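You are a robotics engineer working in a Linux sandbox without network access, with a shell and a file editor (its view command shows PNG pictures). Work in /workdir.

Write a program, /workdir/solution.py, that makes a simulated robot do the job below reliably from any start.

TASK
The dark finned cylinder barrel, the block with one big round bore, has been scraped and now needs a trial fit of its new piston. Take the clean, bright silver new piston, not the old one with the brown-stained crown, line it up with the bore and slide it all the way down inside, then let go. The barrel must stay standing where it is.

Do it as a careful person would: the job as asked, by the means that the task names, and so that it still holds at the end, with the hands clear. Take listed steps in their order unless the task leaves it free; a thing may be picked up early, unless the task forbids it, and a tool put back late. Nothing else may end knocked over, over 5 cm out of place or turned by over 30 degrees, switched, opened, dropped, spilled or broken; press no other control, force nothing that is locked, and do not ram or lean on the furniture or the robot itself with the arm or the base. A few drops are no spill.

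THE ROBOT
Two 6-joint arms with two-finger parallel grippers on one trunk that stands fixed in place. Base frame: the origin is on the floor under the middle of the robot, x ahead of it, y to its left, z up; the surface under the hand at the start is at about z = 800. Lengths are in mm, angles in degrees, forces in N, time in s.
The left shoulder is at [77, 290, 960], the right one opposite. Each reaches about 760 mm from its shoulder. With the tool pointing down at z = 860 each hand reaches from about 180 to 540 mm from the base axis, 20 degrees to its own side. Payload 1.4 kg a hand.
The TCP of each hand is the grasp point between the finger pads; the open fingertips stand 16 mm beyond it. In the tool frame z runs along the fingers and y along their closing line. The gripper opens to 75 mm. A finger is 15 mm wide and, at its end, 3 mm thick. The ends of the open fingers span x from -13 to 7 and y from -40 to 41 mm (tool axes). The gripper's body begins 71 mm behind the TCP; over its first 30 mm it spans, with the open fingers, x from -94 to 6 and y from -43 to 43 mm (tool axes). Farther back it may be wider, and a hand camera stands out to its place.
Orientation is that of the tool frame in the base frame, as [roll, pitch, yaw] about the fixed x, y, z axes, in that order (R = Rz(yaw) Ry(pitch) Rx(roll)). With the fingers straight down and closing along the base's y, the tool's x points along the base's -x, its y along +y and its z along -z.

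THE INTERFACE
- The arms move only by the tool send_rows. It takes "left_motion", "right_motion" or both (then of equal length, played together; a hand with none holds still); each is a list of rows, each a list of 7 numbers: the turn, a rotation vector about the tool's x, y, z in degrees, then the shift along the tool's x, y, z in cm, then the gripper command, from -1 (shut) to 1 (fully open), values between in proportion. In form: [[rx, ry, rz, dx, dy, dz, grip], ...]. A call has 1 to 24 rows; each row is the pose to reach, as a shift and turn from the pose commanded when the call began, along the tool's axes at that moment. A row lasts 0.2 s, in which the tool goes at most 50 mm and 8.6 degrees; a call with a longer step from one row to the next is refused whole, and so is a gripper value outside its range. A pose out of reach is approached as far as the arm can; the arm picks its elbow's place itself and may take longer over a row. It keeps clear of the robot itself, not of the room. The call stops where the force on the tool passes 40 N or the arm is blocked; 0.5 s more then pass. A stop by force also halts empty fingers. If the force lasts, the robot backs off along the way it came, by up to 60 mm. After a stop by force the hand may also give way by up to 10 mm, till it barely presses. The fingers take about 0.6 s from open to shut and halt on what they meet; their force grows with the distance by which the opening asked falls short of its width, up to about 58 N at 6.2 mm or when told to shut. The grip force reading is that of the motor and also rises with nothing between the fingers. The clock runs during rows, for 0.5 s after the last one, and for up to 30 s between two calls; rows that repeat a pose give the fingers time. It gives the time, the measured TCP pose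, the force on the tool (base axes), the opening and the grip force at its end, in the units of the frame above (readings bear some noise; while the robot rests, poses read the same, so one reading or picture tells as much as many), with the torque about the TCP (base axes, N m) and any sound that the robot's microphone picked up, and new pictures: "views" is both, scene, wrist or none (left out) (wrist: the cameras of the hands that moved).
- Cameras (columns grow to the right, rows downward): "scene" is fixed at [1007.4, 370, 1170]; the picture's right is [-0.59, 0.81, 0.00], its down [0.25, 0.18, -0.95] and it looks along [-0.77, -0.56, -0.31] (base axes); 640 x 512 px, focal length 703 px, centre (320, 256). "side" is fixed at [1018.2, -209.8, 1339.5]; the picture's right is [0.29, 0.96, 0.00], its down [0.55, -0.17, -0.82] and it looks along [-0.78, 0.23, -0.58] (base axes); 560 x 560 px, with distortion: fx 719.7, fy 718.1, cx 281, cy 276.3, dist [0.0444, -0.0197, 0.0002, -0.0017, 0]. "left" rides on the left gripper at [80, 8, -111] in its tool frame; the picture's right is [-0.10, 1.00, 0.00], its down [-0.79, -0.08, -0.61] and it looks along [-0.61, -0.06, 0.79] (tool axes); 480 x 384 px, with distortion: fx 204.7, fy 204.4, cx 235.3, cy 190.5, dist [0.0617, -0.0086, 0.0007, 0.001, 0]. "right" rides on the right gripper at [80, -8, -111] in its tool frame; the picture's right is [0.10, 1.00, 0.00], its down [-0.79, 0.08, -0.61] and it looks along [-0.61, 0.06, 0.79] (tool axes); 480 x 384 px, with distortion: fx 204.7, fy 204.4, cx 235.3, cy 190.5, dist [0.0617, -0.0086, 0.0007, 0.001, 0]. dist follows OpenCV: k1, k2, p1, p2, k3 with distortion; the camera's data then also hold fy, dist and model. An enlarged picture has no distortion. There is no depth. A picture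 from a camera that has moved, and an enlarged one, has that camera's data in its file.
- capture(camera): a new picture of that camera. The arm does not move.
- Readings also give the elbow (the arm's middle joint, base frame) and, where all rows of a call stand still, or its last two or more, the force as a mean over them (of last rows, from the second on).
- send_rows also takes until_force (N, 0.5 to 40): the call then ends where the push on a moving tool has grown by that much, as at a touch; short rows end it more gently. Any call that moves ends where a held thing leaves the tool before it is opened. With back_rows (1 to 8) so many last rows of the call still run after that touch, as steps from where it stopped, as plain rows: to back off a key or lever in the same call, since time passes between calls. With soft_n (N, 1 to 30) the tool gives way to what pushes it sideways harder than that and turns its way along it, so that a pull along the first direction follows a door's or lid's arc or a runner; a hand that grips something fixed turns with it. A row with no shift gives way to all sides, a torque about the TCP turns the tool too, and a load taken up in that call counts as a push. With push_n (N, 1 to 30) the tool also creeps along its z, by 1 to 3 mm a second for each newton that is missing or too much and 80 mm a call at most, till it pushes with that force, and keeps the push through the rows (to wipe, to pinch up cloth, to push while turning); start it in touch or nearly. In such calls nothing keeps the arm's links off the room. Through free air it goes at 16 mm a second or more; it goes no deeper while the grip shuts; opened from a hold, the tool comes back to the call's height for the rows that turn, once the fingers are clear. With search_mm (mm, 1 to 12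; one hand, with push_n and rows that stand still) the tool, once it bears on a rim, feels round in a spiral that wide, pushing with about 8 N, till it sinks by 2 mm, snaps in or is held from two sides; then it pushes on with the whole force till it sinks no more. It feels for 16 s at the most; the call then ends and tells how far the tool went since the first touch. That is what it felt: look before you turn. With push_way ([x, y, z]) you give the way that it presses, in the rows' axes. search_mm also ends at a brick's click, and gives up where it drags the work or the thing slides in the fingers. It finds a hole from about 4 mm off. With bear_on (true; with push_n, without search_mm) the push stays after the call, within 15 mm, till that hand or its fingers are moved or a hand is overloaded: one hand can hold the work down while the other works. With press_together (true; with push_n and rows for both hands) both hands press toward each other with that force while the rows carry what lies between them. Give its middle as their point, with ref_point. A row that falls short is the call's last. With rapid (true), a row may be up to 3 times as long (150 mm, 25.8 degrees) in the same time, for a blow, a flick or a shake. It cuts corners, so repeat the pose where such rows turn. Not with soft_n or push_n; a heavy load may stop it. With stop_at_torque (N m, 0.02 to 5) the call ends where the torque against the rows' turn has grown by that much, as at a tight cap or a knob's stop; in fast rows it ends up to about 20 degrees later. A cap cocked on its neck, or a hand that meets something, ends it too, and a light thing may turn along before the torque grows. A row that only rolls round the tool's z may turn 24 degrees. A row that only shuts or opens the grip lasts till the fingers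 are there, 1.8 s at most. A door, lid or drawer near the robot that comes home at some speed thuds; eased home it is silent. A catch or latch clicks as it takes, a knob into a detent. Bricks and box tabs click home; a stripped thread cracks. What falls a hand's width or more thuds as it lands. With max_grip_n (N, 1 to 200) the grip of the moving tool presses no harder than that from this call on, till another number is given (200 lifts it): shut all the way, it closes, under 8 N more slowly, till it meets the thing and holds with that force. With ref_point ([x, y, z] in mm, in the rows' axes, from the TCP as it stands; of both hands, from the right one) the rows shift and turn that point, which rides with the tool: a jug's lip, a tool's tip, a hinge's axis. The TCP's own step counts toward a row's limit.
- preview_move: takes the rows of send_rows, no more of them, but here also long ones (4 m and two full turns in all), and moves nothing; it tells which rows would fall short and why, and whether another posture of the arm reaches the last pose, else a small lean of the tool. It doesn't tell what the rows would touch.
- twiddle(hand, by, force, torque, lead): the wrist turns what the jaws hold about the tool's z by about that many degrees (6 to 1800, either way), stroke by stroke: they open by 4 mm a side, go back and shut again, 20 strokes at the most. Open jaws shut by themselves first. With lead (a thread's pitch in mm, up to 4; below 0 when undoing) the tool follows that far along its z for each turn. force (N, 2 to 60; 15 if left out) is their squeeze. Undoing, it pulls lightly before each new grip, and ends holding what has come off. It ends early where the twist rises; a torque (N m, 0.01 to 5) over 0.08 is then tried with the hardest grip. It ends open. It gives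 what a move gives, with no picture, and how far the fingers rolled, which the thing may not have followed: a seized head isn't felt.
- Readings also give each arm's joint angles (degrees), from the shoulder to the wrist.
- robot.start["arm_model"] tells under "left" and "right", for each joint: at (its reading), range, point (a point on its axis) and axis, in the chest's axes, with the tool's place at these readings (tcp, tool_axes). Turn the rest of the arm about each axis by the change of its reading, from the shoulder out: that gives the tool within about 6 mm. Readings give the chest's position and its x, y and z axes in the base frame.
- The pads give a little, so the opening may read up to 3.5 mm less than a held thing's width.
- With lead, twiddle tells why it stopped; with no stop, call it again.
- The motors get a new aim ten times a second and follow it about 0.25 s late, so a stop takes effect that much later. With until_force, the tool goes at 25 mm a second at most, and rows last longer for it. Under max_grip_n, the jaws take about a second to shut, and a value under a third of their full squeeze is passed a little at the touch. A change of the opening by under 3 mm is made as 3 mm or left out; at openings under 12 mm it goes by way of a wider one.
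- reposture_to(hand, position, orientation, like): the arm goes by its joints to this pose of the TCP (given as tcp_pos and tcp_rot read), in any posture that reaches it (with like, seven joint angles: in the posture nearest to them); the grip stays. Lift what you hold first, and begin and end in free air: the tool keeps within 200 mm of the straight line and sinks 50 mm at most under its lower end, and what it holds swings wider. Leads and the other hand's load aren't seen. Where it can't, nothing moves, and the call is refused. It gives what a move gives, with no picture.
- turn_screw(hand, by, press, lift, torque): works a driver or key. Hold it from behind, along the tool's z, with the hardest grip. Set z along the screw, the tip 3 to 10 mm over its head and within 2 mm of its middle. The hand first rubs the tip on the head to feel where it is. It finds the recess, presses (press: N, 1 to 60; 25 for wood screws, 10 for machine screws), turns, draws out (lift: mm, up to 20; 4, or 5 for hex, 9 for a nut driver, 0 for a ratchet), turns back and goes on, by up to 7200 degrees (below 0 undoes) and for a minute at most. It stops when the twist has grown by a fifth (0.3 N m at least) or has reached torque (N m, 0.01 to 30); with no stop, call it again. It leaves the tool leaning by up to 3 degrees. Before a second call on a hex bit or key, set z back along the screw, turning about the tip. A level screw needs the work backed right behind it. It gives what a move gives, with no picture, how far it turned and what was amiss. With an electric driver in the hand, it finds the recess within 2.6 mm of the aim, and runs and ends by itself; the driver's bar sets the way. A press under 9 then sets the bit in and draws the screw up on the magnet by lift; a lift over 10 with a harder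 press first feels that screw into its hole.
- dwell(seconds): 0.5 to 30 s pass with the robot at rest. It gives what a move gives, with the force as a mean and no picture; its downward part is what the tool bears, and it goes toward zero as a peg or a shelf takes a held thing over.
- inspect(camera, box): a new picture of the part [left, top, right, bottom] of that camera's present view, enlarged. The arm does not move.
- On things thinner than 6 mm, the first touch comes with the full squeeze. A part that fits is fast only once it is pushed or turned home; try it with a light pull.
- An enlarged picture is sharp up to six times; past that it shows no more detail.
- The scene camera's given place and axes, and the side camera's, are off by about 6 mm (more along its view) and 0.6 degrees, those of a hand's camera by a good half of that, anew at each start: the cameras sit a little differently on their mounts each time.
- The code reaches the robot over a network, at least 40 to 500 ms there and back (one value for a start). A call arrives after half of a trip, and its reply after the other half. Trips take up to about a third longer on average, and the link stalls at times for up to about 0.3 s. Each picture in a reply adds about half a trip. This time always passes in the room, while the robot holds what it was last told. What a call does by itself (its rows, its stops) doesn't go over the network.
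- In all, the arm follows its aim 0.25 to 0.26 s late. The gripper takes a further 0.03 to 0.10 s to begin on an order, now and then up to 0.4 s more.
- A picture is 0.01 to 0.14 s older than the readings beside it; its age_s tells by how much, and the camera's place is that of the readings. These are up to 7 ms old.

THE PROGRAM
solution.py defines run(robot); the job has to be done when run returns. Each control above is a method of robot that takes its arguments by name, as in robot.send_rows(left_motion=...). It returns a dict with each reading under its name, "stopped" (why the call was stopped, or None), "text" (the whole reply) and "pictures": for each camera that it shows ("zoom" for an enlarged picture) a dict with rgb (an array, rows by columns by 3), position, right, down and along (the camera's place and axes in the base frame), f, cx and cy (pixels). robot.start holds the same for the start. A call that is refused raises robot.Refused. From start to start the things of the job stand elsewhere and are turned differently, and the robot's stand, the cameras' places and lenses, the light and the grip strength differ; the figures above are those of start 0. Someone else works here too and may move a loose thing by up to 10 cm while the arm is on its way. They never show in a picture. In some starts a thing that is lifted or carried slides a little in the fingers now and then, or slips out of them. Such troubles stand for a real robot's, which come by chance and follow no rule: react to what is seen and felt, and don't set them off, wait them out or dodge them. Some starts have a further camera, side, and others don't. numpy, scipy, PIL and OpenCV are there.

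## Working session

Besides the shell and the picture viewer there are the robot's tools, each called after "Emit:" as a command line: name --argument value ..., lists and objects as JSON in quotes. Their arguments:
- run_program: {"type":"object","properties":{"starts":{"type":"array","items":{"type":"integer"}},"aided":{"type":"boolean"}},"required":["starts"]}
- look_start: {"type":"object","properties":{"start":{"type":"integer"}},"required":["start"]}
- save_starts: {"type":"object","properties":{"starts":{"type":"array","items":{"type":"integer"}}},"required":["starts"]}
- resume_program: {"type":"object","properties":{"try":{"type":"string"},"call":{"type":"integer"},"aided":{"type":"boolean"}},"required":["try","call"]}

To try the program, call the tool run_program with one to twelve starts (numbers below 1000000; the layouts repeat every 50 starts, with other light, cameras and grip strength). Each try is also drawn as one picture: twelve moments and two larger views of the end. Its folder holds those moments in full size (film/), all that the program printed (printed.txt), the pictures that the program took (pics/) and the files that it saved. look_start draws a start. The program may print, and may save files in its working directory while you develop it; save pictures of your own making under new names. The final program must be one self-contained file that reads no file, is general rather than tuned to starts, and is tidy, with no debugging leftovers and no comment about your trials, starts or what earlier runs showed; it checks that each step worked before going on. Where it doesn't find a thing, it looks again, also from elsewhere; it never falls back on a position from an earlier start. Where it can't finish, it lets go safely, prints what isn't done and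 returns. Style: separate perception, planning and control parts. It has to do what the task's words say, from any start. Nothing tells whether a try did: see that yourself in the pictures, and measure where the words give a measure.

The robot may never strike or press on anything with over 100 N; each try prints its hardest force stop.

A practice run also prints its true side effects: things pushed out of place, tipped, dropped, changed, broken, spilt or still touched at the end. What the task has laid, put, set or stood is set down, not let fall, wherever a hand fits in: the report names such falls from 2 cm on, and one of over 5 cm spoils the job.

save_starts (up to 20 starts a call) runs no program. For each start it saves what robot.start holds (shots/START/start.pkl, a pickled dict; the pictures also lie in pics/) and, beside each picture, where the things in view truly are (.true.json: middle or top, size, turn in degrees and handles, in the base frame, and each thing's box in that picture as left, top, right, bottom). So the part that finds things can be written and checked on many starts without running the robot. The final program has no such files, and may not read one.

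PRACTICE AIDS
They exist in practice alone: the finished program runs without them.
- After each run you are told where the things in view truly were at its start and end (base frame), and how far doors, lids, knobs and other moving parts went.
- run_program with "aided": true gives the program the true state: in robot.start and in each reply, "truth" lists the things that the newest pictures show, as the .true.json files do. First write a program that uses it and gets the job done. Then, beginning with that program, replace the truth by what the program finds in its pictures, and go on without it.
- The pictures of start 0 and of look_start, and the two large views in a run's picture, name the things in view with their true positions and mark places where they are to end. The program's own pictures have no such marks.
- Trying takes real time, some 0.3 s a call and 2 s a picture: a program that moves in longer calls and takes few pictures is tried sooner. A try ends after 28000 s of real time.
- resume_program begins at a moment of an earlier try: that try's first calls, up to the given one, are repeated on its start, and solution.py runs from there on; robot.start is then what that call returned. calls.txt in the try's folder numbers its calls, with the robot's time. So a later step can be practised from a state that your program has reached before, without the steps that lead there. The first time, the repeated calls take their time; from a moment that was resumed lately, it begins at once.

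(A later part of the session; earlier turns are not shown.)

View /workdir/dev/s.png

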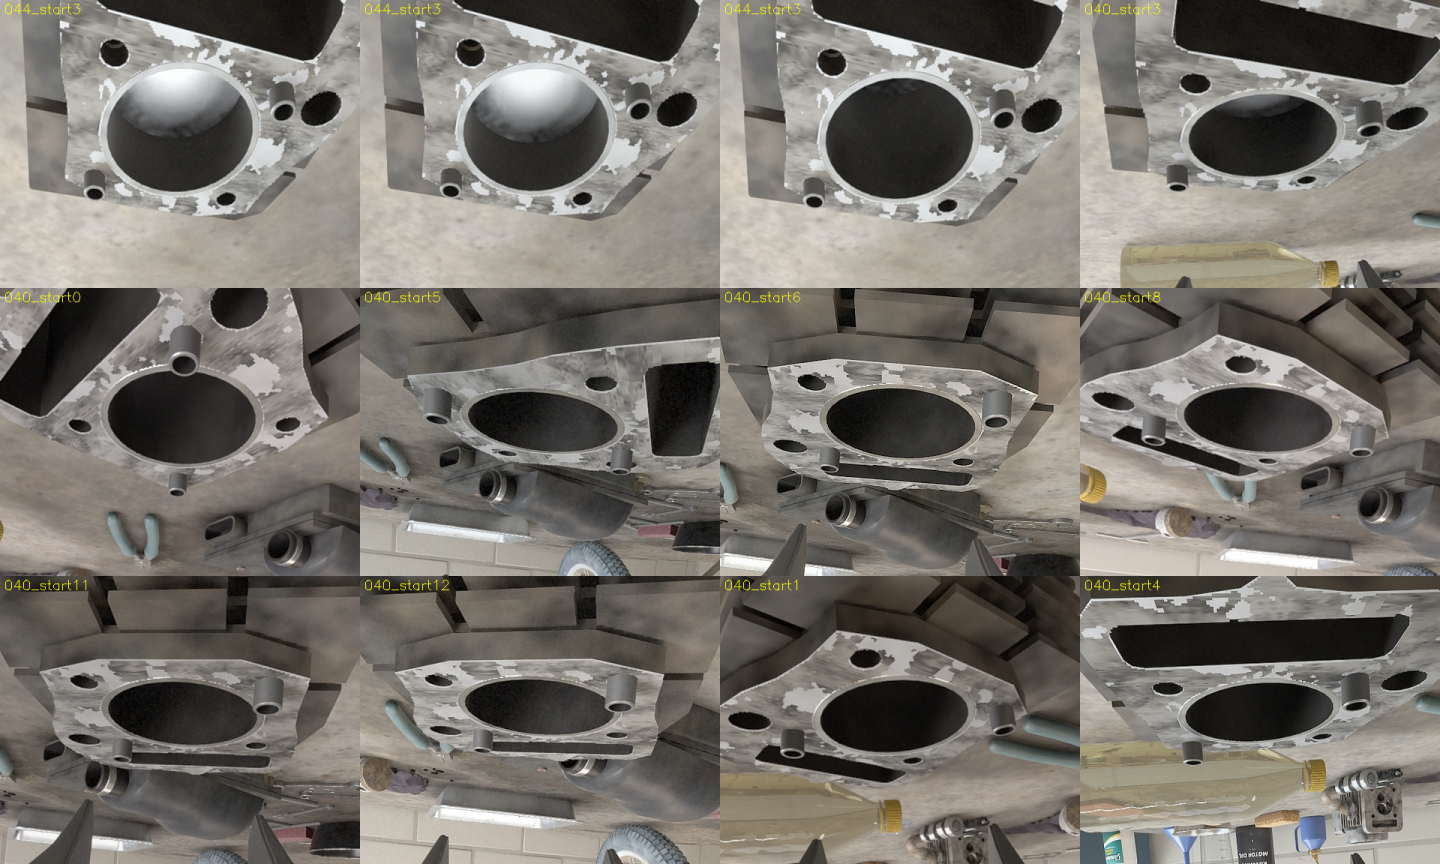

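```bash
cd /workdir && wc -l src/*.py && cat src/00_head.py src/10_perception.py
```

```text
   64 src/00_head.py
  459 src/10_perception.py
  180 src/20_planning.py
  214 src/30_hand.py
  279 src/40_job.py
 1196 total
"""Trial fit of the new piston in the cylinder barrel.

Lengths are in mm, angles in degrees, forces in N; places are in the base frame.
"""
import copy
from dataclasses import dataclass
from typing import Callable

import cv2
import numpy as np
from scipy.ndimage import uniform_filter1d
from scipy.spatial.transform import Rotation

UP = np.array([0.0, 0.0, 1.0])

BENCH_Z = 800.0
PISTON_RADIUS = 25.15
CROWN_RADIUS = 24.75
PISTON_HEIGHT = 38.0            # crown's edge to skirt's end
NOTCH_DEPTH = 32.05             # crown's edge to the notches in the skirt
RING_DEPTHS = (4.0, 7.45, 11.45)
BORE_RADIUS = 25.0
BARREL_HEIGHT = 88.0
CROWN_Z = BENCH_Z + PISTON_HEIGHT
DECK_Z = BENCH_Z + BARREL_HEIGHT
WORK_X, WORK_Y = (330.0, 820.0), (-380.0, 380.0)    # the part of the bench that is searched

# A fingertip's outline in tool axes, y counted from the pad's face.
FINGER_EDGES = (((5.3, 6.5, -4.0), (5.3, 3.3, 15.0)),
                ((5.3, 2.8, 16.0), (5.3, 0.8, 16.0)),
                ((3.0, 0.0, 15.8), (-3.8, 0.0, 14.4)),
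                ((-4.5, 0.0, 14.0), (-14.0, 0.0, 5.0)))

GOOD_FIT = 0.58
FAIR_FIT = 0.42


def unit(v):
    return v / np.linalg.norm(v, axis=-1, keepdims=True)


def flat(v):
    return v * [1.0, 1.0, 0.0]


def turn_matrix(rotation_vector):
    return Rotation.from_rotvec(rotation_vector, degrees=True).as_matrix()


def turn_vector(matrix):
    return Rotation.from_matrix(matrix).as_rotvec(degrees=True)


def turn_between(a, b):
    """The shortest rotation vector that takes the unit vector a to b."""
    normal = np.cross(a, b)
    sine = np.linalg.norm(normal)
    return normal / max(sine, 1e-9) * np.degrees(np.arctan2(sine, a @ b))


def angle_between(a, b):
    return np.linalg.norm(turn_between(a, b))


# ---------------------------------------------------------------- perception

class View:
    """A picture together with its camera."""

    def __init__(self, picture):
        self.rgb = np.asarray(picture["rgb"], np.float32)
        self.eye = np.array(picture["position"], float)
        self.axes = np.array([picture[k] for k in ("right", "down", "along")], float)
        self.focal = np.array([picture["f"], picture.get("fy", picture["f"])], float)
        self.middle = np.array([picture["cx"], picture["cy"]], float)
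        self.lens = np.array(picture.get("dist", np.zeros(5)), float)
        self.size = np.array(self.rgb.shape[1::-1])

    def project(self, points):
        """Pixels of points; those behind or far beside the camera land outside the picture."""
        local = (points - self.eye) @ self.axes.T
        depth = np.maximum(local[..., 2], 1e-3)
        x, y = np.clip(local[..., 0] / depth, -2, 2), np.clip(local[..., 1] / depth, -2, 2)
        if self.lens.any():
            k1, k2, p1, p2, k3 = self.lens
            r2 = x * x + y * y
            gain = 1 + r2 * (k1 + r2 * (k2 + r2 * k3))
            x, y = (x * gain + 2 * p1 * x * y + p2 * (r2 + 2 * x * x),
                    y * gain + 2 * p2 * x * y + p1 * (r2 + 2 * y * y))
        return np.stack([x, y], -1) * self.focal + self.middle

    def shows(self, pixels):
        return np.all((pixels >= 1) & (pixels <= self.size - 2), axis=-1)

    def scale_at(self, point):
        """Pixels to a mm."""
        return self.focal[0] / np.maximum((point - self.eye) @ self.axes[2], 1.0)

    def placed(self, eye, axes):
        """The same picture and lens with the camera at another place."""
        view = copy.copy(self)
        view.eye, view.axes = eye, axes
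        return view

    def box_round(self, point, span):
        """The part of the picture that shows `span` mm round a point, or None."""
        middle = self.project(point)
        if not self.shows(middle):
            return None
        half = np.minimum(self.size / 2, self.size / self.size[1] * span / 2 * self.scale_at(point))
        middle = np.clip(middle, half, self.size - half)
        return [int(round(v)) for v in (*(middle - half), *(middle + half))]


def sample(image, pixels):
    pixels = pixels.astype(np.float32)
    return cv2.remap(image, pixels, None, cv2.INTER_LINEAR, borderMode=cv2.BORDER_REPLICATE)


def lookup(image, pixels, *layer):
    columns = np.clip(np.rint(pixels[..., 0]), 0, image.shape[1] - 1).astype(int)
    rows = np.clip(np.rint(pixels[..., 1]), 0, image.shape[0] - 1).astype(int)
    return image[(rows, columns, *layer)]


def curve_normals(pixels):
    tangent = np.gradient(pixels, axis=-2) + 1e-9
    return unit(tangent[..., ::-1] * [-1, 1])


@dataclass
class Round:
    """The piston (by the middle of its crown) or the bore (by the middle of its mouth)."""
    centre: np.ndarray
    axis: np.ndarray
    quality: float = 0.0

    @property
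    def foot(self):
        """The middle of the piston's lower end."""
        return self.centre - PISTON_HEIGHT * self.axis

    def facing(self, eye):
        """Two directions across the axis, the first toward the eye, and the eye's distance."""
        toward = eye - self.centre
        toward = toward - (toward @ self.axis)[..., None] * self.axis
        return unit(toward), np.cross(self.axis, unit(toward)), np.linalg.norm(toward, axis=-1)

    def points(self, eye, angles, depths, radius):
        """Points on a cylinder round the axis; angle 0 (radians) faces the eye."""
        front, side, _ = self.facing(eye)
        angles, depths = np.broadcast_arrays(angles, depths)
        ring = (np.cos(angles)[..., None] * front[..., None, :]
                + np.sin(angles)[..., None] * side[..., None, :])
        return self.centre[..., None, :] + radius * ring - depths[..., None] * self.axis

    def nudged(self, step, eye):
        front, side, _ = self.facing(eye)
        axis = unit(self.axis + np.radians(step[3]) * front + np.radians(step[4]) * side)
        return Round(self.centre + step[:3], axis)


def piston_outline(piston, eye, density, rings=RING_DEPTHS):
    """The piston's visible curves, as (kind, weight in the quality, points)."""
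    def arc(start, end, depth, radius=PISTON_RADIUS):
        count = max(3, int(abs(end - start) * radius * density))
        return piston.points(eye, np.linspace(start, end, count), depth, radius)

    limb = np.arccos(PISTON_RADIUS / np.maximum(piston.facing(eye)[2], 26.0))[..., None]
    height = unit(eye - np.mean(np.atleast_2d(piston.centre), axis=0)) @ piston.axis
    flank = np.linspace(5.0, NOTCH_DEPTH - 1, max(3, int(36 * density)))
    curves = [("edge", 1.0, piston.points(eye, side * limb, flank, PISTON_RADIUS))
              for side in (-1, 1)]
    curves.append(("edge", 1.0, arc(-1.3, 1.3, 0.0, CROWN_RADIUS)))
    if height > 0.2:
        curves.append(("edge", 1.0, arc(1.5, 2 * np.pi - 1.5, 0.0, CROWN_RADIUS)))
    curves += [("edge", 0.5, arc(-1.25, 1.25, depth)) for depth in (NOTCH_DEPTH, PISTON_HEIGHT)]
    curves += [("line", 1.0, arc(-1.25, 1.25, depth)) for depth in rings]
    return curves


def plain_piston_outline(piston, eye, density):
    """The rings help to know the piston, but their glints would skew a fine fit."""
    return piston_outline(piston, eye, density, rings=())


def bore_outline(bore, eye, density):
    angles = np.linspace(-np.pi, np.pi, int(240 * density), endpoint=False)
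    return [("rim", 1.0, bore.points(eye, angles, 0.0, BORE_RADIUS))]


def finger_outline(rot, opening):
    """The outline of the fingertips as their own camera sees it, for a TCP given as a Round."""
    def outline(tcp, eye, density):
        curves = []
        for side in (-1, 1):
            for start, end in FINGER_EDGES:
                count = max(3, int(1.5 * density * np.linalg.norm(np.subtract(end, start))))
                edge = (np.linspace(start, end, count) + [0, opening / 2, 0]) * [1, side, 1]
                curves.append(("rim", 1.0, tcp.centre[..., None, :] + edge[::side] @ rot.T))
        return curves
    return outline


def piston_mask(view, piston, margin=1.0):
    """Nonzero where the piston hides what lies behind it."""
    angles = np.linspace(-np.pi, np.pi, 60)
    ends = [piston.points(view.eye, angles, depth, PISTON_RADIUS + margin)
            for depth in (-margin, PISTON_HEIGHT + margin)]
    hull = cv2.convexHull(np.rint(view.project(np.vstack(ends))).astype(np.int32))
    return cv2.fillConvexPoly(np.zeros(view.rgb.shape[:2], np.uint8), hull, 1)


def match_curve(view, image, kind, points, reach, hidden):
    """Seeks a curve in the picture, within `reach` mm to either side of where it is expected.

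    Gives its pixels, normals, the offsets found (px) and how clear each is (0 to 1).
    """
    pixels = view.project(points)
    normals = curve_normals(pixels)
    scale = float(np.mean(view.scale_at(points)))
    step = max(0.5, reach * scale / 12)
    half = max(1, round((1.1 * scale if kind == "line" else max(1.0, 0.3 * scale)) / step))
    count = int(np.ceil(reach * scale / step)) + 1
    offsets = np.arange(-count - half, count + half + 1) * step
    profile = sample(image, pixels[:, None] + offsets[:, None] * normals[:, None])
    profile = uniform_filter1d(profile, 3 if kind == "rim" else 5, axis=0, mode="nearest")
    inner, between, outer = profile[:, :-2 * half], profile[:, half:-half], profile[:, 2 * half:]
    level = (inner + outer).mean(-1) / 2
    if kind == "line":
        response = (np.minimum(inner, outer) + (inner + outer) / 2 - 2 * between).mean(-1) / 2
        clarity = response / (0.06 * level + 2)
    elif kind == "rim":
        response = (outer - inner).mean(-1)
        clarity = response / (0.5 * level + 4)
    else:
        response = np.sqrt(((outer - inner) ** 2).mean(-1))
        clarity = response / (0.06 * level + 2)
    offsets = offsets[half:-half]
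    peak = (response[:, 1:-1] >= response[:, :-2]) & (response[:, 1:-1] > response[:, 2:])
    clarity = np.where(peak, np.maximum(clarity[:, 1:-1], 0), 0)
    nearness = np.exp(-0.5 * (offsets[1:-1] / (0.7 * reach * scale)) ** 2)
    best = np.argmax(np.sqrt(clarity) * nearness, axis=1)
    rows = np.arange(len(best))
    before, at, after = (response[rows, best + k] for k in range(3))
    shift = 0.5 * (before - after) / np.minimum(before - 2 * at + after, -1e-6)
    clarity = clarity[rows, best] ** 2
    seen = view.shows(pixels)
    if hidden is not None:
        seen &= lookup(hidden, pixels) == 0
    return (pixels, normals, offsets[best + 1] + step * np.clip(shift, -1, 1),
            clarity / (1 + clarity), seen)


def fit(view, outline, guess, hidden=None, sway=6.0, slack=100.0,
        reaches=(3, 3, 2, 2, 1.4, 1.0, 0.7, 0.7)):
    """Draws a guess onto the edges in the picture.

    `sway` is how far the guess's axis may be off, `slack` how far its centre.
    """
    scale = view.scale_at(guess.centre)
    image = cv2.GaussianBlur(view.rgb, (0, 0), max(0.6, 0.18 * scale))
    pose = guess
    for reach in reaches:
        curves = outline(pose, view.eye, 0.8)
        matches = [match_curve(view, image, kind, points, max(reach, 1.5 / scale), hidden)
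                   for kind, _, points in curves]
        pixels, normals, offsets, clarity, seen = map(np.concatenate, zip(*matches))
        slopes = []
        for step in np.eye(5) * 0.01:
            moved = outline(pose.nudged(step, view.eye), view.eye, 0.8)
            moved = np.concatenate([points for _, _, points in moved])
            if len(moved) != len(pixels):
                return Round(pose.centre, pose.axis)
            slopes.append(((view.project(moved) - pixels) * normals).sum(1) / 0.01)
        slopes, misses = np.array(slopes).T / scale, offsets / scale
        front, side, _ = pose.facing(view.eye)
        lean = np.degrees([(guess.axis - pose.axis) @ front, (guess.axis - pose.axis) @ side])
        spread = max(0.3 * reach, 0.5 / scale)
        damping = np.diag((3 * spread / np.array([slack] * 3 + [sway] * 2)) ** 2)
        pull = damping @ np.r_[guess.centre - pose.centre, lean]
        step = np.zeros(5)
        for width in (3, 2, 1, 1, 1):
            weights = seen * clarity / (1 + ((misses - slopes @ step) / (width * spread)) ** 2) ** 2
            step = np.linalg.solve(slopes.T * weights @ slopes + damping,
                                   slopes.T * weights @ misses + pull)
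        pose = pose.nudged(step, view.eye)
        if not 0.6 < view.scale_at(pose.centre) / scale < 1.6:
            return Round(guess.centre, guess.axis)
    share = seen * np.concatenate([np.full(len(points), weight) for _, weight, points in curves])
    agreement = clarity * np.exp(-0.5 * ((misses - slopes @ step) / spread) ** 2)
    pose.quality = float(agreement @ (share > 0) / max(share.sum(), 0.3 * len(share)))
    return pose


def edge_maps(view, scale, tolerance):
    """How clear an edge runs near each pixel, for 16 directions of rising brightness."""
    grey = cv2.GaussianBlur(view.rgb.mean(2), (0, 0), max(0.6, 0.35 * scale))
    gy, gx = np.gradient(grey * max(1.0, 0.6 * scale))
    contrast = np.hypot(gx, gy) / (0.03 * grey + 1.5)
    strength = contrast ** 2 / (1 + contrast ** 2)
    direction = np.arctan2(gy, gx)
    width = 2 * max(1, round(tolerance * scale)) + 1
    disc = cv2.getStructuringElement(cv2.MORPH_ELLIPSE, (width, width))
    layers = [strength * np.maximum(np.cos(direction - k * np.pi / 8), 0) ** 8 for k in range(16)]
    layers = [cv2.blur(cv2.dilate(layer.astype(np.float32), disc), (3, 3)) for layer in layers]
    return grey, np.stack(layers, -1)


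def edge_support(view, maps, kind, points):
    """For each of many placings of a curve, how well the edges run along it."""
    pixels = view.project(points)
    normals = curve_normals(pixels)
    way = np.rint(np.arctan2(normals[..., 1], normals[..., 0]) * 8 / np.pi).astype(int)
    along, against, left, right = (lookup(maps, pixels, (way + k) % 16) for k in (0, 8, 4, 12))
    if kind == "edge":
        along = np.maximum(along, against)
    elif kind == "line":
        along = (along + against) / 2
    elif kind == "rim":
        along = along - 0.3 * against
    return (along - 0.5 * np.maximum(left, right)) * view.shows(pixels), pixels


def piston_colours(view, piston):
    """The colours of the crown and of the skirt."""
    crown = piston.points(view.eye, np.linspace(-1.5, 1.5, 8), 0.0, 12.0)
    skirt = piston.points(view.eye, np.tile(np.linspace(-1.1, 1.1, 6), 2),
                          np.repeat([16.0, 28.0], 6), PISTON_RADIUS)
    return [np.median(lookup(view.rgb, view.project(points)), axis=-2) for points in (crown, skirt)]


def crown_is_clean(view, piston):
    """A stained crown is darker and browner than the skirt, whatever the light."""
    crown, skirt = piston_colours(view, piston)
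    red, _, blue = (crown + 1) / (skirt + 1)
    return blue > 0.7 and blue > 0.85 * red


def darkness_inside(view, grey, bore):
    """The pixels of some points in the bore's mouth, and how dark each is (0 to 1)."""
    angles = np.linspace(-np.pi, np.pi, 16, endpoint=False)
    inside = view.project(bore.points(view.eye, angles, 0.0, np.tile([[19.0], [9.0]], (8, 1))))
    return inside, np.clip(1.5 - 4 * lookup(grey, inside) / np.percentile(grey, 70), 0, 1)


def mouth_is_clear(view, bore):
    return bore.quality > FAIR_FIT and darkness_inside(view, view.rgb.mean(2), bore)[1].mean() > 0.6


def clutter(view, spot):
    """How strong the edges are round a spot on the bench; bare bench gives little."""
    angles = np.linspace(-np.pi, np.pi, 120)
    pixels = view.project(np.stack([Round(spot, UP).points(view.eye, angles, 0.0, radius)
                                    for radius in np.arange(5.0, 60.0, 3.0)]))
    grey = sample(cv2.GaussianBlur(view.rgb.mean(2), (0, 0), 1.0), pixels)
    unseen = 1 - view.shows(pixels).mean()
    return unseen + np.percentile(np.abs(np.diff(grey, axis=0)), 98) / (np.median(grey) + 1)


def piston_scores(view, grey, maps, placings):
    curves = piston_outline(placings, view.eye, 0.16)
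    weights = (1.5, 1.5) + tuple(weight for _, weight, _ in curves[2:])
    support = sum(weight * edge_support(view, maps, kind, points)[0].mean(1)
                  for weight, (kind, _, points) in zip(weights, curves)) / sum(weights)
    for colour in piston_colours(view, placings):
        brightness = colour.mean(1) / np.percentile(grey, 70)
        tint = np.ptp(colour, axis=1) / (colour.max(1) + 1)
        support -= np.maximum(0.5 - brightness, 0) + np.maximum(tint - 0.25, 0)
    return support


def bore_scores(view, grey, maps, placings, hidden=None):
    (kind, _, points), = bore_outline(placings, view.eye, 0.15)
    support, pixels = edge_support(view, maps, kind, points)
    inside, dark = darkness_inside(view, grey, placings)
    open_rim = 1.0 if hidden is None else lookup(hidden, pixels) == 0
    open_inside = 1.0 if hidden is None else lookup(hidden, inside) == 0
    return (support * open_rim).mean(1) - ((1 - dark) * open_inside).mean(1)


class Placer:
    """Ranks many possible places of a thing by the edges in one picture."""

    def __init__(self, view, scores, near, tolerance):
        self.view, self.scores, self.tolerance = view, scores, tolerance
        self.grey, self.maps = edge_maps(view, float(view.scale_at(near)), tolerance)

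    def best(self, centres, axis, count):
        """The best few centres, no two of them alike in the picture."""
        view = self.view
        centres = centres[view.shows(view.project(centres))]
        if not len(centres):
            return []
        values = np.concatenate([self.scores(view, self.grey, self.maps, Round(part, axis))
                                 for part in np.array_split(centres, len(centres) // 4000 + 1)])
        pixels, scales = view.project(centres), view.scale_at(centres)
        found = []
        while len(found) < count and np.isfinite(values.max()):
            k = np.argmax(values)
            found.append(Round(centres[k], axis, float(values[k])))
            alike = np.linalg.norm(pixels - pixels[k], axis=1) < 8 * self.tolerance * scales[k]
            values[alike] = -np.inf
        return found


def bench_grid(height, step=2.5):
    x, y = np.meshgrid(np.arange(*WORK_X, step), np.arange(*WORK_Y, step))
    return np.column_stack([x.ravel(), y.ravel(), np.full(x.size, height)])


def sight_grid(view, centre, across, along, step=2.0, ratio=1.045):
    """Centres round a guess: `across` mm beside the line of sight, `along` mm on it."""
    distance = np.linalg.norm(centre - view.eye)
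    sight = (centre - view.eye) / distance
    side = unit(np.cross(sight, view.axes[1]))
    offsets = np.arange(-across, across + step / 2, step)
    a, b = (v.reshape(-1, 1) for v in np.meshgrid(offsets, offsets))
    rays = unit(distance * sight + a * side + b * np.cross(sight, side))
    count = int(round(along / distance / (ratio - 1)))
    return np.concatenate([view.eye + rays * distance * ratio ** k
                           for k in range(-count, count + 1)])


def best_of(fits):
    return max(fits, key=lambda found: found.quality)


def find(view, outline, scores, guess, spread, sway, hidden=None):
    """The best fit near a guess, sought ever more widely till one is good."""
    best = fit(view, outline, guess, hidden, sway)
    if best.quality > GOOD_FIT:
        return best
    placer = Placer(view, scores, guess.centre, 1.2)
    placings = placer.best(sight_grid(view, guess.centre, spread, spread), guess.axis, 3)
    best = best_of([best] + [fit(view, outline, placing, hidden, sway) for placing in placings])
    for placing in placings[:2]:
        if best.quality > GOOD_FIT:
            break
        nearby = sight_grid(view, placing.centre, 6, 0.06 * np.linalg.norm(guess.centre - view.eye))
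        leans = [guess.nudged([0, 0, 0, a * sway, b * sway], view.eye).axis
                 for a in (-0.7, 0, 0.7) for b in (-0.7, 0, 0.7)]
        leaning = [found for axis in leans for found in placer.best(nearby, axis, 1)]
        leaning.sort(key=lambda found: -found.quality)
        best = best_of([best] + [fit(view, outline, found, hidden, sway) for found in leaning[:3]])
    return best


def find_piston(view, guess, spread, sway):
    best = find(view, piston_outline, piston_scores, guess, spread, sway)
    ring_pitch = np.mean(np.diff(RING_DEPTHS)) * best.axis
    if best.quality < GOOD_FIT:
        shifted = [Round(best.centre + k * ring_pitch, best.axis) for k in (-1, 1)]
        best = best_of([best] + [fit(view, piston_outline, each, sway=sway) for each in shifted])
    fine = fit(view, plain_piston_outline, best, sway=sway, reaches=(1.4, 1.0, 0.7, 0.7, 0.5))
    return Round(fine.centre, fine.axis, best.quality)


def find_new_piston(view, guess, spread, sway):
    piston = find_piston(view, guess, spread, sway)
    return piston if crown_is_clean(view, piston) else Round(piston.centre, piston.axis)


def find_bore(view, guess, spread, sway, piston=None):
    """A piston may hide a part of the bore."""
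    hidden = None if piston is None else piston_mask(view, piston)
    return find(view, bore_outline, lambda *args: bore_scores(*args, hidden), guess, spread, sway,
                hidden)


def follow_bore(view, bore, piston):
    """A finer place for a known, upright bore of which the piston hides much."""
    return fit(view, bore_outline, Round(bore.centre, UP), piston_mask(view, piston), 0.2, 2.0)


def find_fingers(view, pos, rot, opening):
    """Where the TCP lies by the fingertips in the hand's own picture."""
    outline = finger_outline(rot, opening)

    def scores(view, grey, maps, placings):
        return np.mean([edge_support(view, maps, kind, points)[0].mean(1)
                        for kind, _, points in outline(placings, view.eye, 0.3)], axis=0)

    centres = sight_grid(view, pos, 14, 18, step=1.0, ratio=1.015)
    placings = Placer(view, scores, pos, 0.5).best(centres, rot[:, 2], 2)
    return best_of([fit(view, outline, placing, reaches=(2, 1.4, 1.0, 0.7, 0.7))
                    for placing in placings])


@dataclass
class Sought:
    """A thing to look for on the bench."""
    name: str
    height: float
    scores: Callable
    find: Callable

    def seek(self, camera, sway, rises=(0.0,)):
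        """Ranks places in a whole picture and checks them in close-ups; None if none holds.

        `rises` are further heights to try, for a camera whose lean is not well known.
        """
        view = camera.picture()
        grid = np.vstack([bench_grid(self.height + rise) for rise in rises])
        best = Round(grid.mean(0), UP)
        for placing in Placer(view, self.scores, best.centre, 1.5).best(grid, UP, 4):
            close_up = camera.close_up(placing.centre, 120)
            best = best_of([best, self.find(close_up, placing, 10, sway)])
            if best.quality > GOOD_FIT:
                break
        return best if best.quality > FAIR_FIT else None

    def grounded(self, found, eye):
        """Weighs the distance told by the thing's size against that told by its known height."""
        sight = unit(found.centre - eye)
        place = found.centre + abs(sight[2]) ** 2 * sight * (self.height - found.centre[2]) / sight[2]
        return flat(place) + self.height * UP


NEW_PISTON = Sought("the new piston", CROWN_Z, piston_scores, find_new_piston)
BORE = Sought("the barrel's bore", DECK_Z, bore_scores, find_bore)
```

```bash
cd /workdir && cat src/20_planning.py src/30_hand.py
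```

```text
# ------------------------------------------------------------------ planning

TIP_CORNER = np.array([5.3, 0.0, 16.0])     # the fingertips' lowest corner, in tool axes
GRIP_DEPTH = 16.0                           # how far that corner lies under the crown
GRIP_BEYOND = 2.5                           # and how far past the piston's axis
CAMERA = np.array([80.0, 0.0, -111.0])      # it hangs under a leaning hand
CAMERA_ROOM = 22.0                          # the least height of its middle over the bench
HOVER_GAP = 22.0                            # between the skirt and the deck, for lining up
ENTRY_TILT = 3.0                            # the steepest at which the skirt still fits in
TRAVEL_Z = 965.0
BARREL_REACH = 72.0                         # the fins' farthest corner from the bore's axis
HAND_HULL = np.array([[x, side * y, z] for side in (-1, 1) for x, y, z in
                      ((5, 42, 16), (5, 50, -20), (5, 68, -55), (-40, 68, -60), (95, 25, -115))])
RELAY_COST = 20.0


def tool_rot(azimuth, tilt):
    """Fingers leaning `tilt` from straight down toward `azimuth`, closing level."""
    return Rotation.from_euler("xyz", [180.0, tilt, azimuth + 180.0], degrees=True).as_matrix()


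def heading(rot):
    """The level direction in which leaning fingers point."""
    return unit(flat(rot[:, 2]))


def grip_depth(rot):
    """A hand that leans far grips higher up, to keep its camera off the bench."""
    return min(GRIP_DEPTH, PISTON_HEIGHT + (rot @ (CAMERA - TIP_CORNER))[2] - CAMERA_ROOM)


def grip_pos(crown, rot):
    """Where the TCP is while the fingers hold an upright piston with its crown at that place."""
    return crown + GRIP_BEYOND * heading(rot) - grip_depth(rot) * UP - rot @ TIP_CORNER


def standoff(rot):
    """From the grip back to the place from which the hand comes in."""
    return 55.0 * UP - 45.0 * heading(rot)


def at_travel_height(pos):
    return flat(pos) + TRAVEL_Z * UP


def hover_crown(bore):
    return bore + (PISTON_HEIGHT + HOVER_GAP) * UP


class ArmModel:
    """An arm's kinematics."""

    def __init__(self, start, name):
        model = start["arm_model"][name]
        chest, axes = np.array(start["chest position"]), np.array(start["chest axes"])
        self.joints = [k for k, axis in enumerate(model["axis"]) if any(axis)]
        self.zero = np.array(model["at"])[self.joints]
        self.limits = np.array(model["range"])[self.joints].T
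        self.points = chest + np.array(model["point"])[self.joints] @ axes
        self.axes = unit(np.array(model["axis"])[self.joints] @ axes)
        self.pos = chest + np.array(model["tcp"]) @ axes
        self.rot = (np.array(model["tool_axes"]) @ axes).T

    def azimuth(self, point):
        away = point - self.points[0]
        return np.degrees(np.arctan2(away[1], away[0]))

    def forward(self, angles):
        """The tool's place and axes, and its shift and turn per degree of each joint."""
        rot, shift, points, axes = np.eye(3), np.zeros(3), [], []
        for point, axis, turn in zip(self.points, self.axes,
                                     turn_matrix(self.axes * (angles - self.zero)[:, None])):
            points.append(rot @ point + shift)
            axes.append(rot @ axis)
            shift, rot = shift + rot @ (point - turn @ point), rot @ turn
        pos = rot @ self.pos + shift
        return pos, rot @ self.rot, np.hstack([np.radians(np.cross(axes, pos - points)), axes]).T

    def elbow_bend(self, pos, rot):
        """How far the elbow is bent at that pose; None if the pose is out of reach."""
        angles = self.zero
        for _ in range(25):
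            at_pos, at_rot, slopes = self.forward(angles)
            miss = np.r_[pos - at_pos, turn_vector(rot @ at_rot.T)]
            if np.abs(miss).max() < 0.3:
                return angles[2]
            step = np.linalg.solve(slopes.T @ slopes + 1e-3 * np.eye(6), slopes.T @ miss)
            angles = np.clip(angles + step / max(1.0, np.abs(step).max() / 20), *self.limits)
        return None


@dataclass
class Plan:
    """How to grip the piston; with `relay`, where to stand it for a better second grip."""
    hand: str = ""
    tilt: float = 0.0
    azimuth: float = 0.0
    cost: float = np.inf
    relay: np.ndarray = None

    @property
    def rot(self):
        return tool_rot(self.azimuth, self.tilt)


def barrel_clearance(crown, rot, bore):
    """The least room between the barrel and the hand as it comes in to grip."""
    hull = grip_pos(crown, rot) + HAND_HULL @ rot.T
    hull = np.vstack([hull + share * standoff(rot) for share in (0.0, 0.5, 1.0)])
    beside = np.linalg.norm(flat(hull - bore), axis=1) - BARREL_REACH
    return np.maximum(beside, hull[:, 2] - DECK_Z - 10).min()


def reach_cost(model, crown, rot):
    """A nearly straight arm makes fine moves badly."""
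    bend = model.elbow_bend(grip_pos(crown, rot), rot)
    return np.inf if bend is None else max(0.0, 75.0 - bend) ** 2 / 40


def plan_grip(models, crown, goal, bore):
    """The hand and the lean of its fingers that best serve to take the crown to the goal."""
    best = Plan()
    for tilt in np.arange(46.0, 63.0, 2.0):
        for name, model in models.items():
            rot = tool_rot(model.azimuth(goal), tilt - ENTRY_TILT)
            base = tilt - 46 + 3 * (GRIP_DEPTH - grip_depth(tool_rot(0, tilt)))
            base += reach_cost(model, goal, rot) if base < best.cost else 0
            for swing in (0, -12, 12, -24, 24, -36, 36, -50, 50):
                plan = Plan(name, tilt, model.azimuth(crown) + swing, base + abs(swing) / 3)
                plan.cost += max(0.0, 20.0 - barrel_clearance(crown, plan.rot, bore)) ** 2 / 15
                plan.cost += reach_cost(model, crown, plan.rot) if plan.cost < best.cost else 0
                if plan.cost < best.cost:
                    best = plan
                if np.isinf(plan.cost):
                    break
    return best


def peering_pose(model, mouth):
    """A pose from which the camera looks down the bore to just above a seated crown."""
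    for elevation, distance in ((43, 200), (43, 260), (41, 300), (38, 300), (35, 300)):
        rot = tool_rot(model.azimuth(mouth), 82 - elevation)
        slope = np.radians(elevation)
        pos = mouth + distance * (np.sin(slope) * UP - np.cos(slope) * heading(rot)) - rot @ CAMERA
        if (model.elbow_bend(pos, rot) or 0) > 35:
            break
    return pos, rot


def poking_rot(model, mouth):
    """The most upright fingers that reach well into the bore."""
    for tilt in np.arange(30.0, 57.0, 3.0):
        rot = tool_rot(model.azimuth(mouth), tilt)
        if (model.elbow_bend(mouth + 45 * UP, rot) or 0) > 50:
            break
    return rot


def relay_spots(view, bore):
    """Bare places on the bench within easy reach of both hands, the best first."""
    spots = [np.array([x, y, BENCH_Z]) for x in (440.0, 480.0, 520.0) for y in range(-160, 161, 40)]
    spots = [spot for spot in spots if np.linalg.norm(flat(spot - bore)) > BARREL_REACH + 90]
    return sorted(spots, key=lambda spot: clutter(view, spot) + abs(spot[1]) / 1500)


def plan_job(models, crown, bore, view):
    """Straight to the bore if one hand serves for that, else by way of a nearer spot."""
    best = plan_grip(models, crown, hover_crown(bore), bore)
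    for spot in relay_spots(view, bore)[:3]:
        if best.cost < RELAY_COST or best.relay is not None:
            break
        between = spot + PISTON_HEIGHT * UP
        first = plan_grip(models, crown, between, bore)
        first.cost += RELAY_COST + plan_grip(models, between, hover_crown(bore), bore).cost
        first.relay = spot
        if first.cost < best.cost:
            best = first
    return best


# ------------------------------------------------------------------- control

OPENING = 75.0
RELEASE_OPENING = 57.0                      # any wider, and the fingers would meet the dowels
HELD_OPENINGS = (44.0, 53.0)
GRIP_FORCE = 35.0
JOINT_STIFFNESS = np.radians([80.0, 80.0, 80.0, 10.0, 10.0, 10.0]) * 1000   # N mm a degree
JOINT_STICKING = np.array([0.25, 0.85, -0.75, 0.6, -0.3, 0.3])              # degrees
STILL = np.zeros(6)


class Setback(Exception):
    """A step did not work."""


class FixedCamera:
    def __init__(self, robot, name):
        self.robot, self.name = robot, name
        self.view = View(robot.start["pictures"][name])

    def picture(self):
        self.view = View(self.robot.capture(camera=self.name)["pictures"][self.name])
        return self.view

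    def close_up(self, point, span):
        box = self.view.box_round(point, span)
        return View(self.robot.inspect(camera=self.name, box=box)["pictures"]["zoom"])


class Hand:
    """One arm with its gripper and camera.

    A move is a shift and a turn (a rotation vector) in base axes, six numbers in all.
    The tool truly leans some degrees from where it is read. `lean` holds what the camera has
    shown of that, and `rot` is the tool's orientation corrected by it. `held` is the piston in
    tool axes while the fingers have it.
    """

    def __init__(self, robot, name):
        self.robot, self.name = robot, name
        self.side = 1 if name == "left" else -1
        self.model = ArmModel(robot.start, name)
        self.lean = np.eye(3)
        self.grip = 1.0
        self.held = None
        self.read(robot.start)
        self.aim_pos, self.aim_rot = self.pos, self.read_rot
        camera = View(robot.start["pictures"][name])
        self.given_eye = (camera.eye - self.pos) @ self.rot
        self.camera = camera.placed(self.given_eye, camera.axes @ self.rot)
        self.camera_quality = 0.0

    @property
    def rot(self):
        return self.read_rot @ self.lean

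    @property
    def lag(self):
        """The move from where the tool is to where it is told to be."""
        return np.r_[self.aim_pos - self.pos, turn_vector(self.aim_rot @ self.read_rot.T)]

    def to_tool(self, thing):
        return Round((thing.centre - self.pos) @ self.rot, thing.axis @ self.rot, thing.quality)

    def from_tool(self, thing):
        return Round(self.pos + self.rot @ thing.centre, self.rot @ thing.axis, thing.quality)

    def turn_about(self, point, turn):
        return np.r_[(turn_matrix(turn) - np.eye(3)) @ (self.pos - point), turn]

    def give(self, force):
        """How far the aim must lie beyond a touch for the soft joints to press with that force."""
        slopes = self.model.forward(self.angles)[2]
        return slopes @ (np.degrees(force @ slopes[:3]) / JOINT_STIFFNESS)

    # Moving

    def read(self, reply):
        self.pos = np.array(reply[self.name + "_tcp_pos"], float)
        self.read_rot = Rotation.from_euler("xyz", reply[self.name + "_tcp_rot"],
                                            degrees=True).as_matrix()
        self.angles = np.array(reply[self.name + "_joint angles"])[self.model.joints]
        self.opening = reply[self.name + "_opening"]
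        if self.held is not None and self.opening < HELD_OPENINGS[0]:
            self.held = None
            raise Setback("the piston has slipped out of the fingers")

    def send(self, moves, **options):
        """Plays moves from the present aim, one to a row."""
        rows = [[*(move[3:] @ self.aim_rot), *(move[:3] @ self.aim_rot / 10), self.grip]
                for move in moves]
        reply = self.robot.send_rows(**{self.name + "_motion": np.array(rows).tolist()}, **options)
        self.aim_pos = self.aim_pos + moves[-1][:3]
        self.aim_rot = turn_matrix(moves[-1][3:]) @ self.aim_rot
        try:
            self.read(reply)
        finally:
            if reply["stopped"]:
                self.aim_pos, self.aim_rot = self.pos, self.read_rot
        if reply["stopped"]:
            raise Setback(f"the {self.name} arm was stopped: {reply['stopped']}")

    def move_by(self, move, stride=12.0):
        """Eases in and out and ends at rest; `stride` is the mean mm to a row."""
        length = max(np.linalg.norm(move[:3]), 6 * np.linalg.norm(move[3:]))
        pieces = int(length // 600) + 1
        shares = np.linspace(0, 1, min(int(length / pieces / stride) + 2, 22) + 1)[1:]
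        for _ in range(pieces):
            self.send(np.outer(np.r_[shares ** 2 * (3 - 2 * shares), 1, 1], move / pieces))

    def travel(self, pos, rot, stride=22.0):
        turn = turn_vector(rot @ self.lean.T @ self.aim_rot.T)
        self.move_by(np.r_[pos - self.aim_pos, turn], stride)

    def settle(self, pos, rot, tolerance):
        """Corrects by the readings till the tool is there."""
        for _ in range(3):
            shift, turn = pos - self.pos, turn_vector(rot @ self.rot.T)
            if np.linalg.norm(shift) < tolerance and np.linalg.norm(turn) < 1.0:
                break
            self.move_by(np.r_[shift, turn])

    def tremble_by(self, move, strengths, swing=STILL):
        """Aims that far from where the tool is, trembling so that the joints don't stick.

        `strengths` gives the tremor of each row; `swing` is done once to either side meanwhile.
        """
        turn = turn_vector(turn_matrix(move[3:]) @ self.read_rot @ self.aim_rot.T)
        goal = np.r_[self.pos + move[:3] - self.aim_pos, turn]
        rows = np.arange(1, len(strengths) + 1)
        ramp = np.clip(np.linalg.norm(goal[:3]) / 6, 3, len(rows) - 2)
        tremor = self.model.forward(self.angles)[2] @ JOINT_STICKING
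        moves = (np.outer(np.minimum(rows / ramp, 1), goal)
                 - np.outer((-1.0) ** rows * strengths, tremor)
                 + np.outer(np.sin(2 * np.pi * rows / (len(rows) + 1)), swing))
        self.send([*moves, goal, goal])

    def set_opening(self, opening):
        self.held = None
        self.grip = 2 * opening / OPENING - 1
        self.send([STILL] * 2, max_grip_n=GRIP_FORCE)

    def rise(self):
        """Up to the height at which nothing on the bench is in the way."""
        if self.pos[2] < TRAVEL_Z - 25:
            self.move_by(np.r_[(TRAVEL_Z - self.aim_pos[2]) * UP, np.zeros(3)], stride=18.0)

    def park(self):
        rest = np.array([250.0, self.side * 420.0, 1010.0])
        if np.linalg.norm(self.pos - rest) > 40:
            self.rise()
            self.travel(rest, tool_rot(0, 20), stride=30.0)

    # Looking

    def mounted(self, view):
        return view.placed(self.pos + self.rot @ self.camera.eye, self.camera.axes @ self.rot.T)

    def steady_view(self, take):
        """Takes a picture, anew if the arm was still moving, and updates the readings by it."""
        for _ in range(3):
            view, before = View(take()), self.pos
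            self.read_rot = Rotation.from_matrix(view.axes.T @ self.camera.axes).as_matrix()
            self.pos = view.eye - self.read_rot @ self.given_eye
            if np.linalg.norm(self.pos - before) < 1.6:
                break
            self.read(self.robot.dwell(seconds=0.5))
        return self.mounted(view)

    def picture(self):
        return self.steady_view(lambda: self.robot.capture(camera=self.name)["pictures"][self.name])

    def close_up(self, point, span):
        box = self.mounted(self.camera).box_round(point, span)
        if box is None:
            return self.picture()
        return self.steady_view(
            lambda: self.robot.inspect(camera=self.name, box=box)["pictures"]["zoom"])

    def calibrate_camera(self):
        """Corrects the camera's place on the hand by where it sees the open fingertips."""
        if self.camera_quality < FAIR_FIT:
            view = self.close_up(self.pos + self.rot @ TIP_CORNER, 95)
            tcp = find_fingers(view, self.pos, self.rot, self.opening)
            if tcp.quality > max(self.camera_quality, 0.25):
                self.camera.eye = self.camera.eye - (tcp.centre - self.pos) @ self.rot
                self.camera_quality = tcp.quality

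    def level_by(self, upright):
        """Corrects the lean by a thing known to be upright, and gives that thing corrected too."""
        seen = self.to_tool(upright)
        self.lean = self.read_rot.T @ turn_matrix(turn_between(upright.axis, UP)) @ self.rot
        return self.from_tool(seen)

    def see_standing_piston(self, piston, spread, sway):
        view = self.close_up(piston.centre - PISTON_HEIGHT / 2 * UP, 70 + 2 * spread)
        piston = find_new_piston(view, piston, spread, sway)
        if piston.quality < FAIR_FIT:
            raise Setback("the piston is not where it was seen")
        return self.level_by(piston)

    def see_held(self, view=None):
        """Measures how the piston sits in the fingers, more widely if it has slid."""
        for spread, sway in ((6, 3), (12, 8), (20, 16)):
            guess = self.from_tool(self.held)
            if view is None or spread > 6:
                view = self.close_up(guess.centre - PISTON_HEIGHT / 2 * UP, 70 + 2 * spread)
            piston = find_piston(view, self.from_tool(self.held), spread, sway)
            if piston.quality > (GOOD_FIT if spread == 6 else FAIR_FIT):
                self.held = self.to_tool(piston)
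                return piston
        raise Setback("the piston cannot be made out in the fingers")
```

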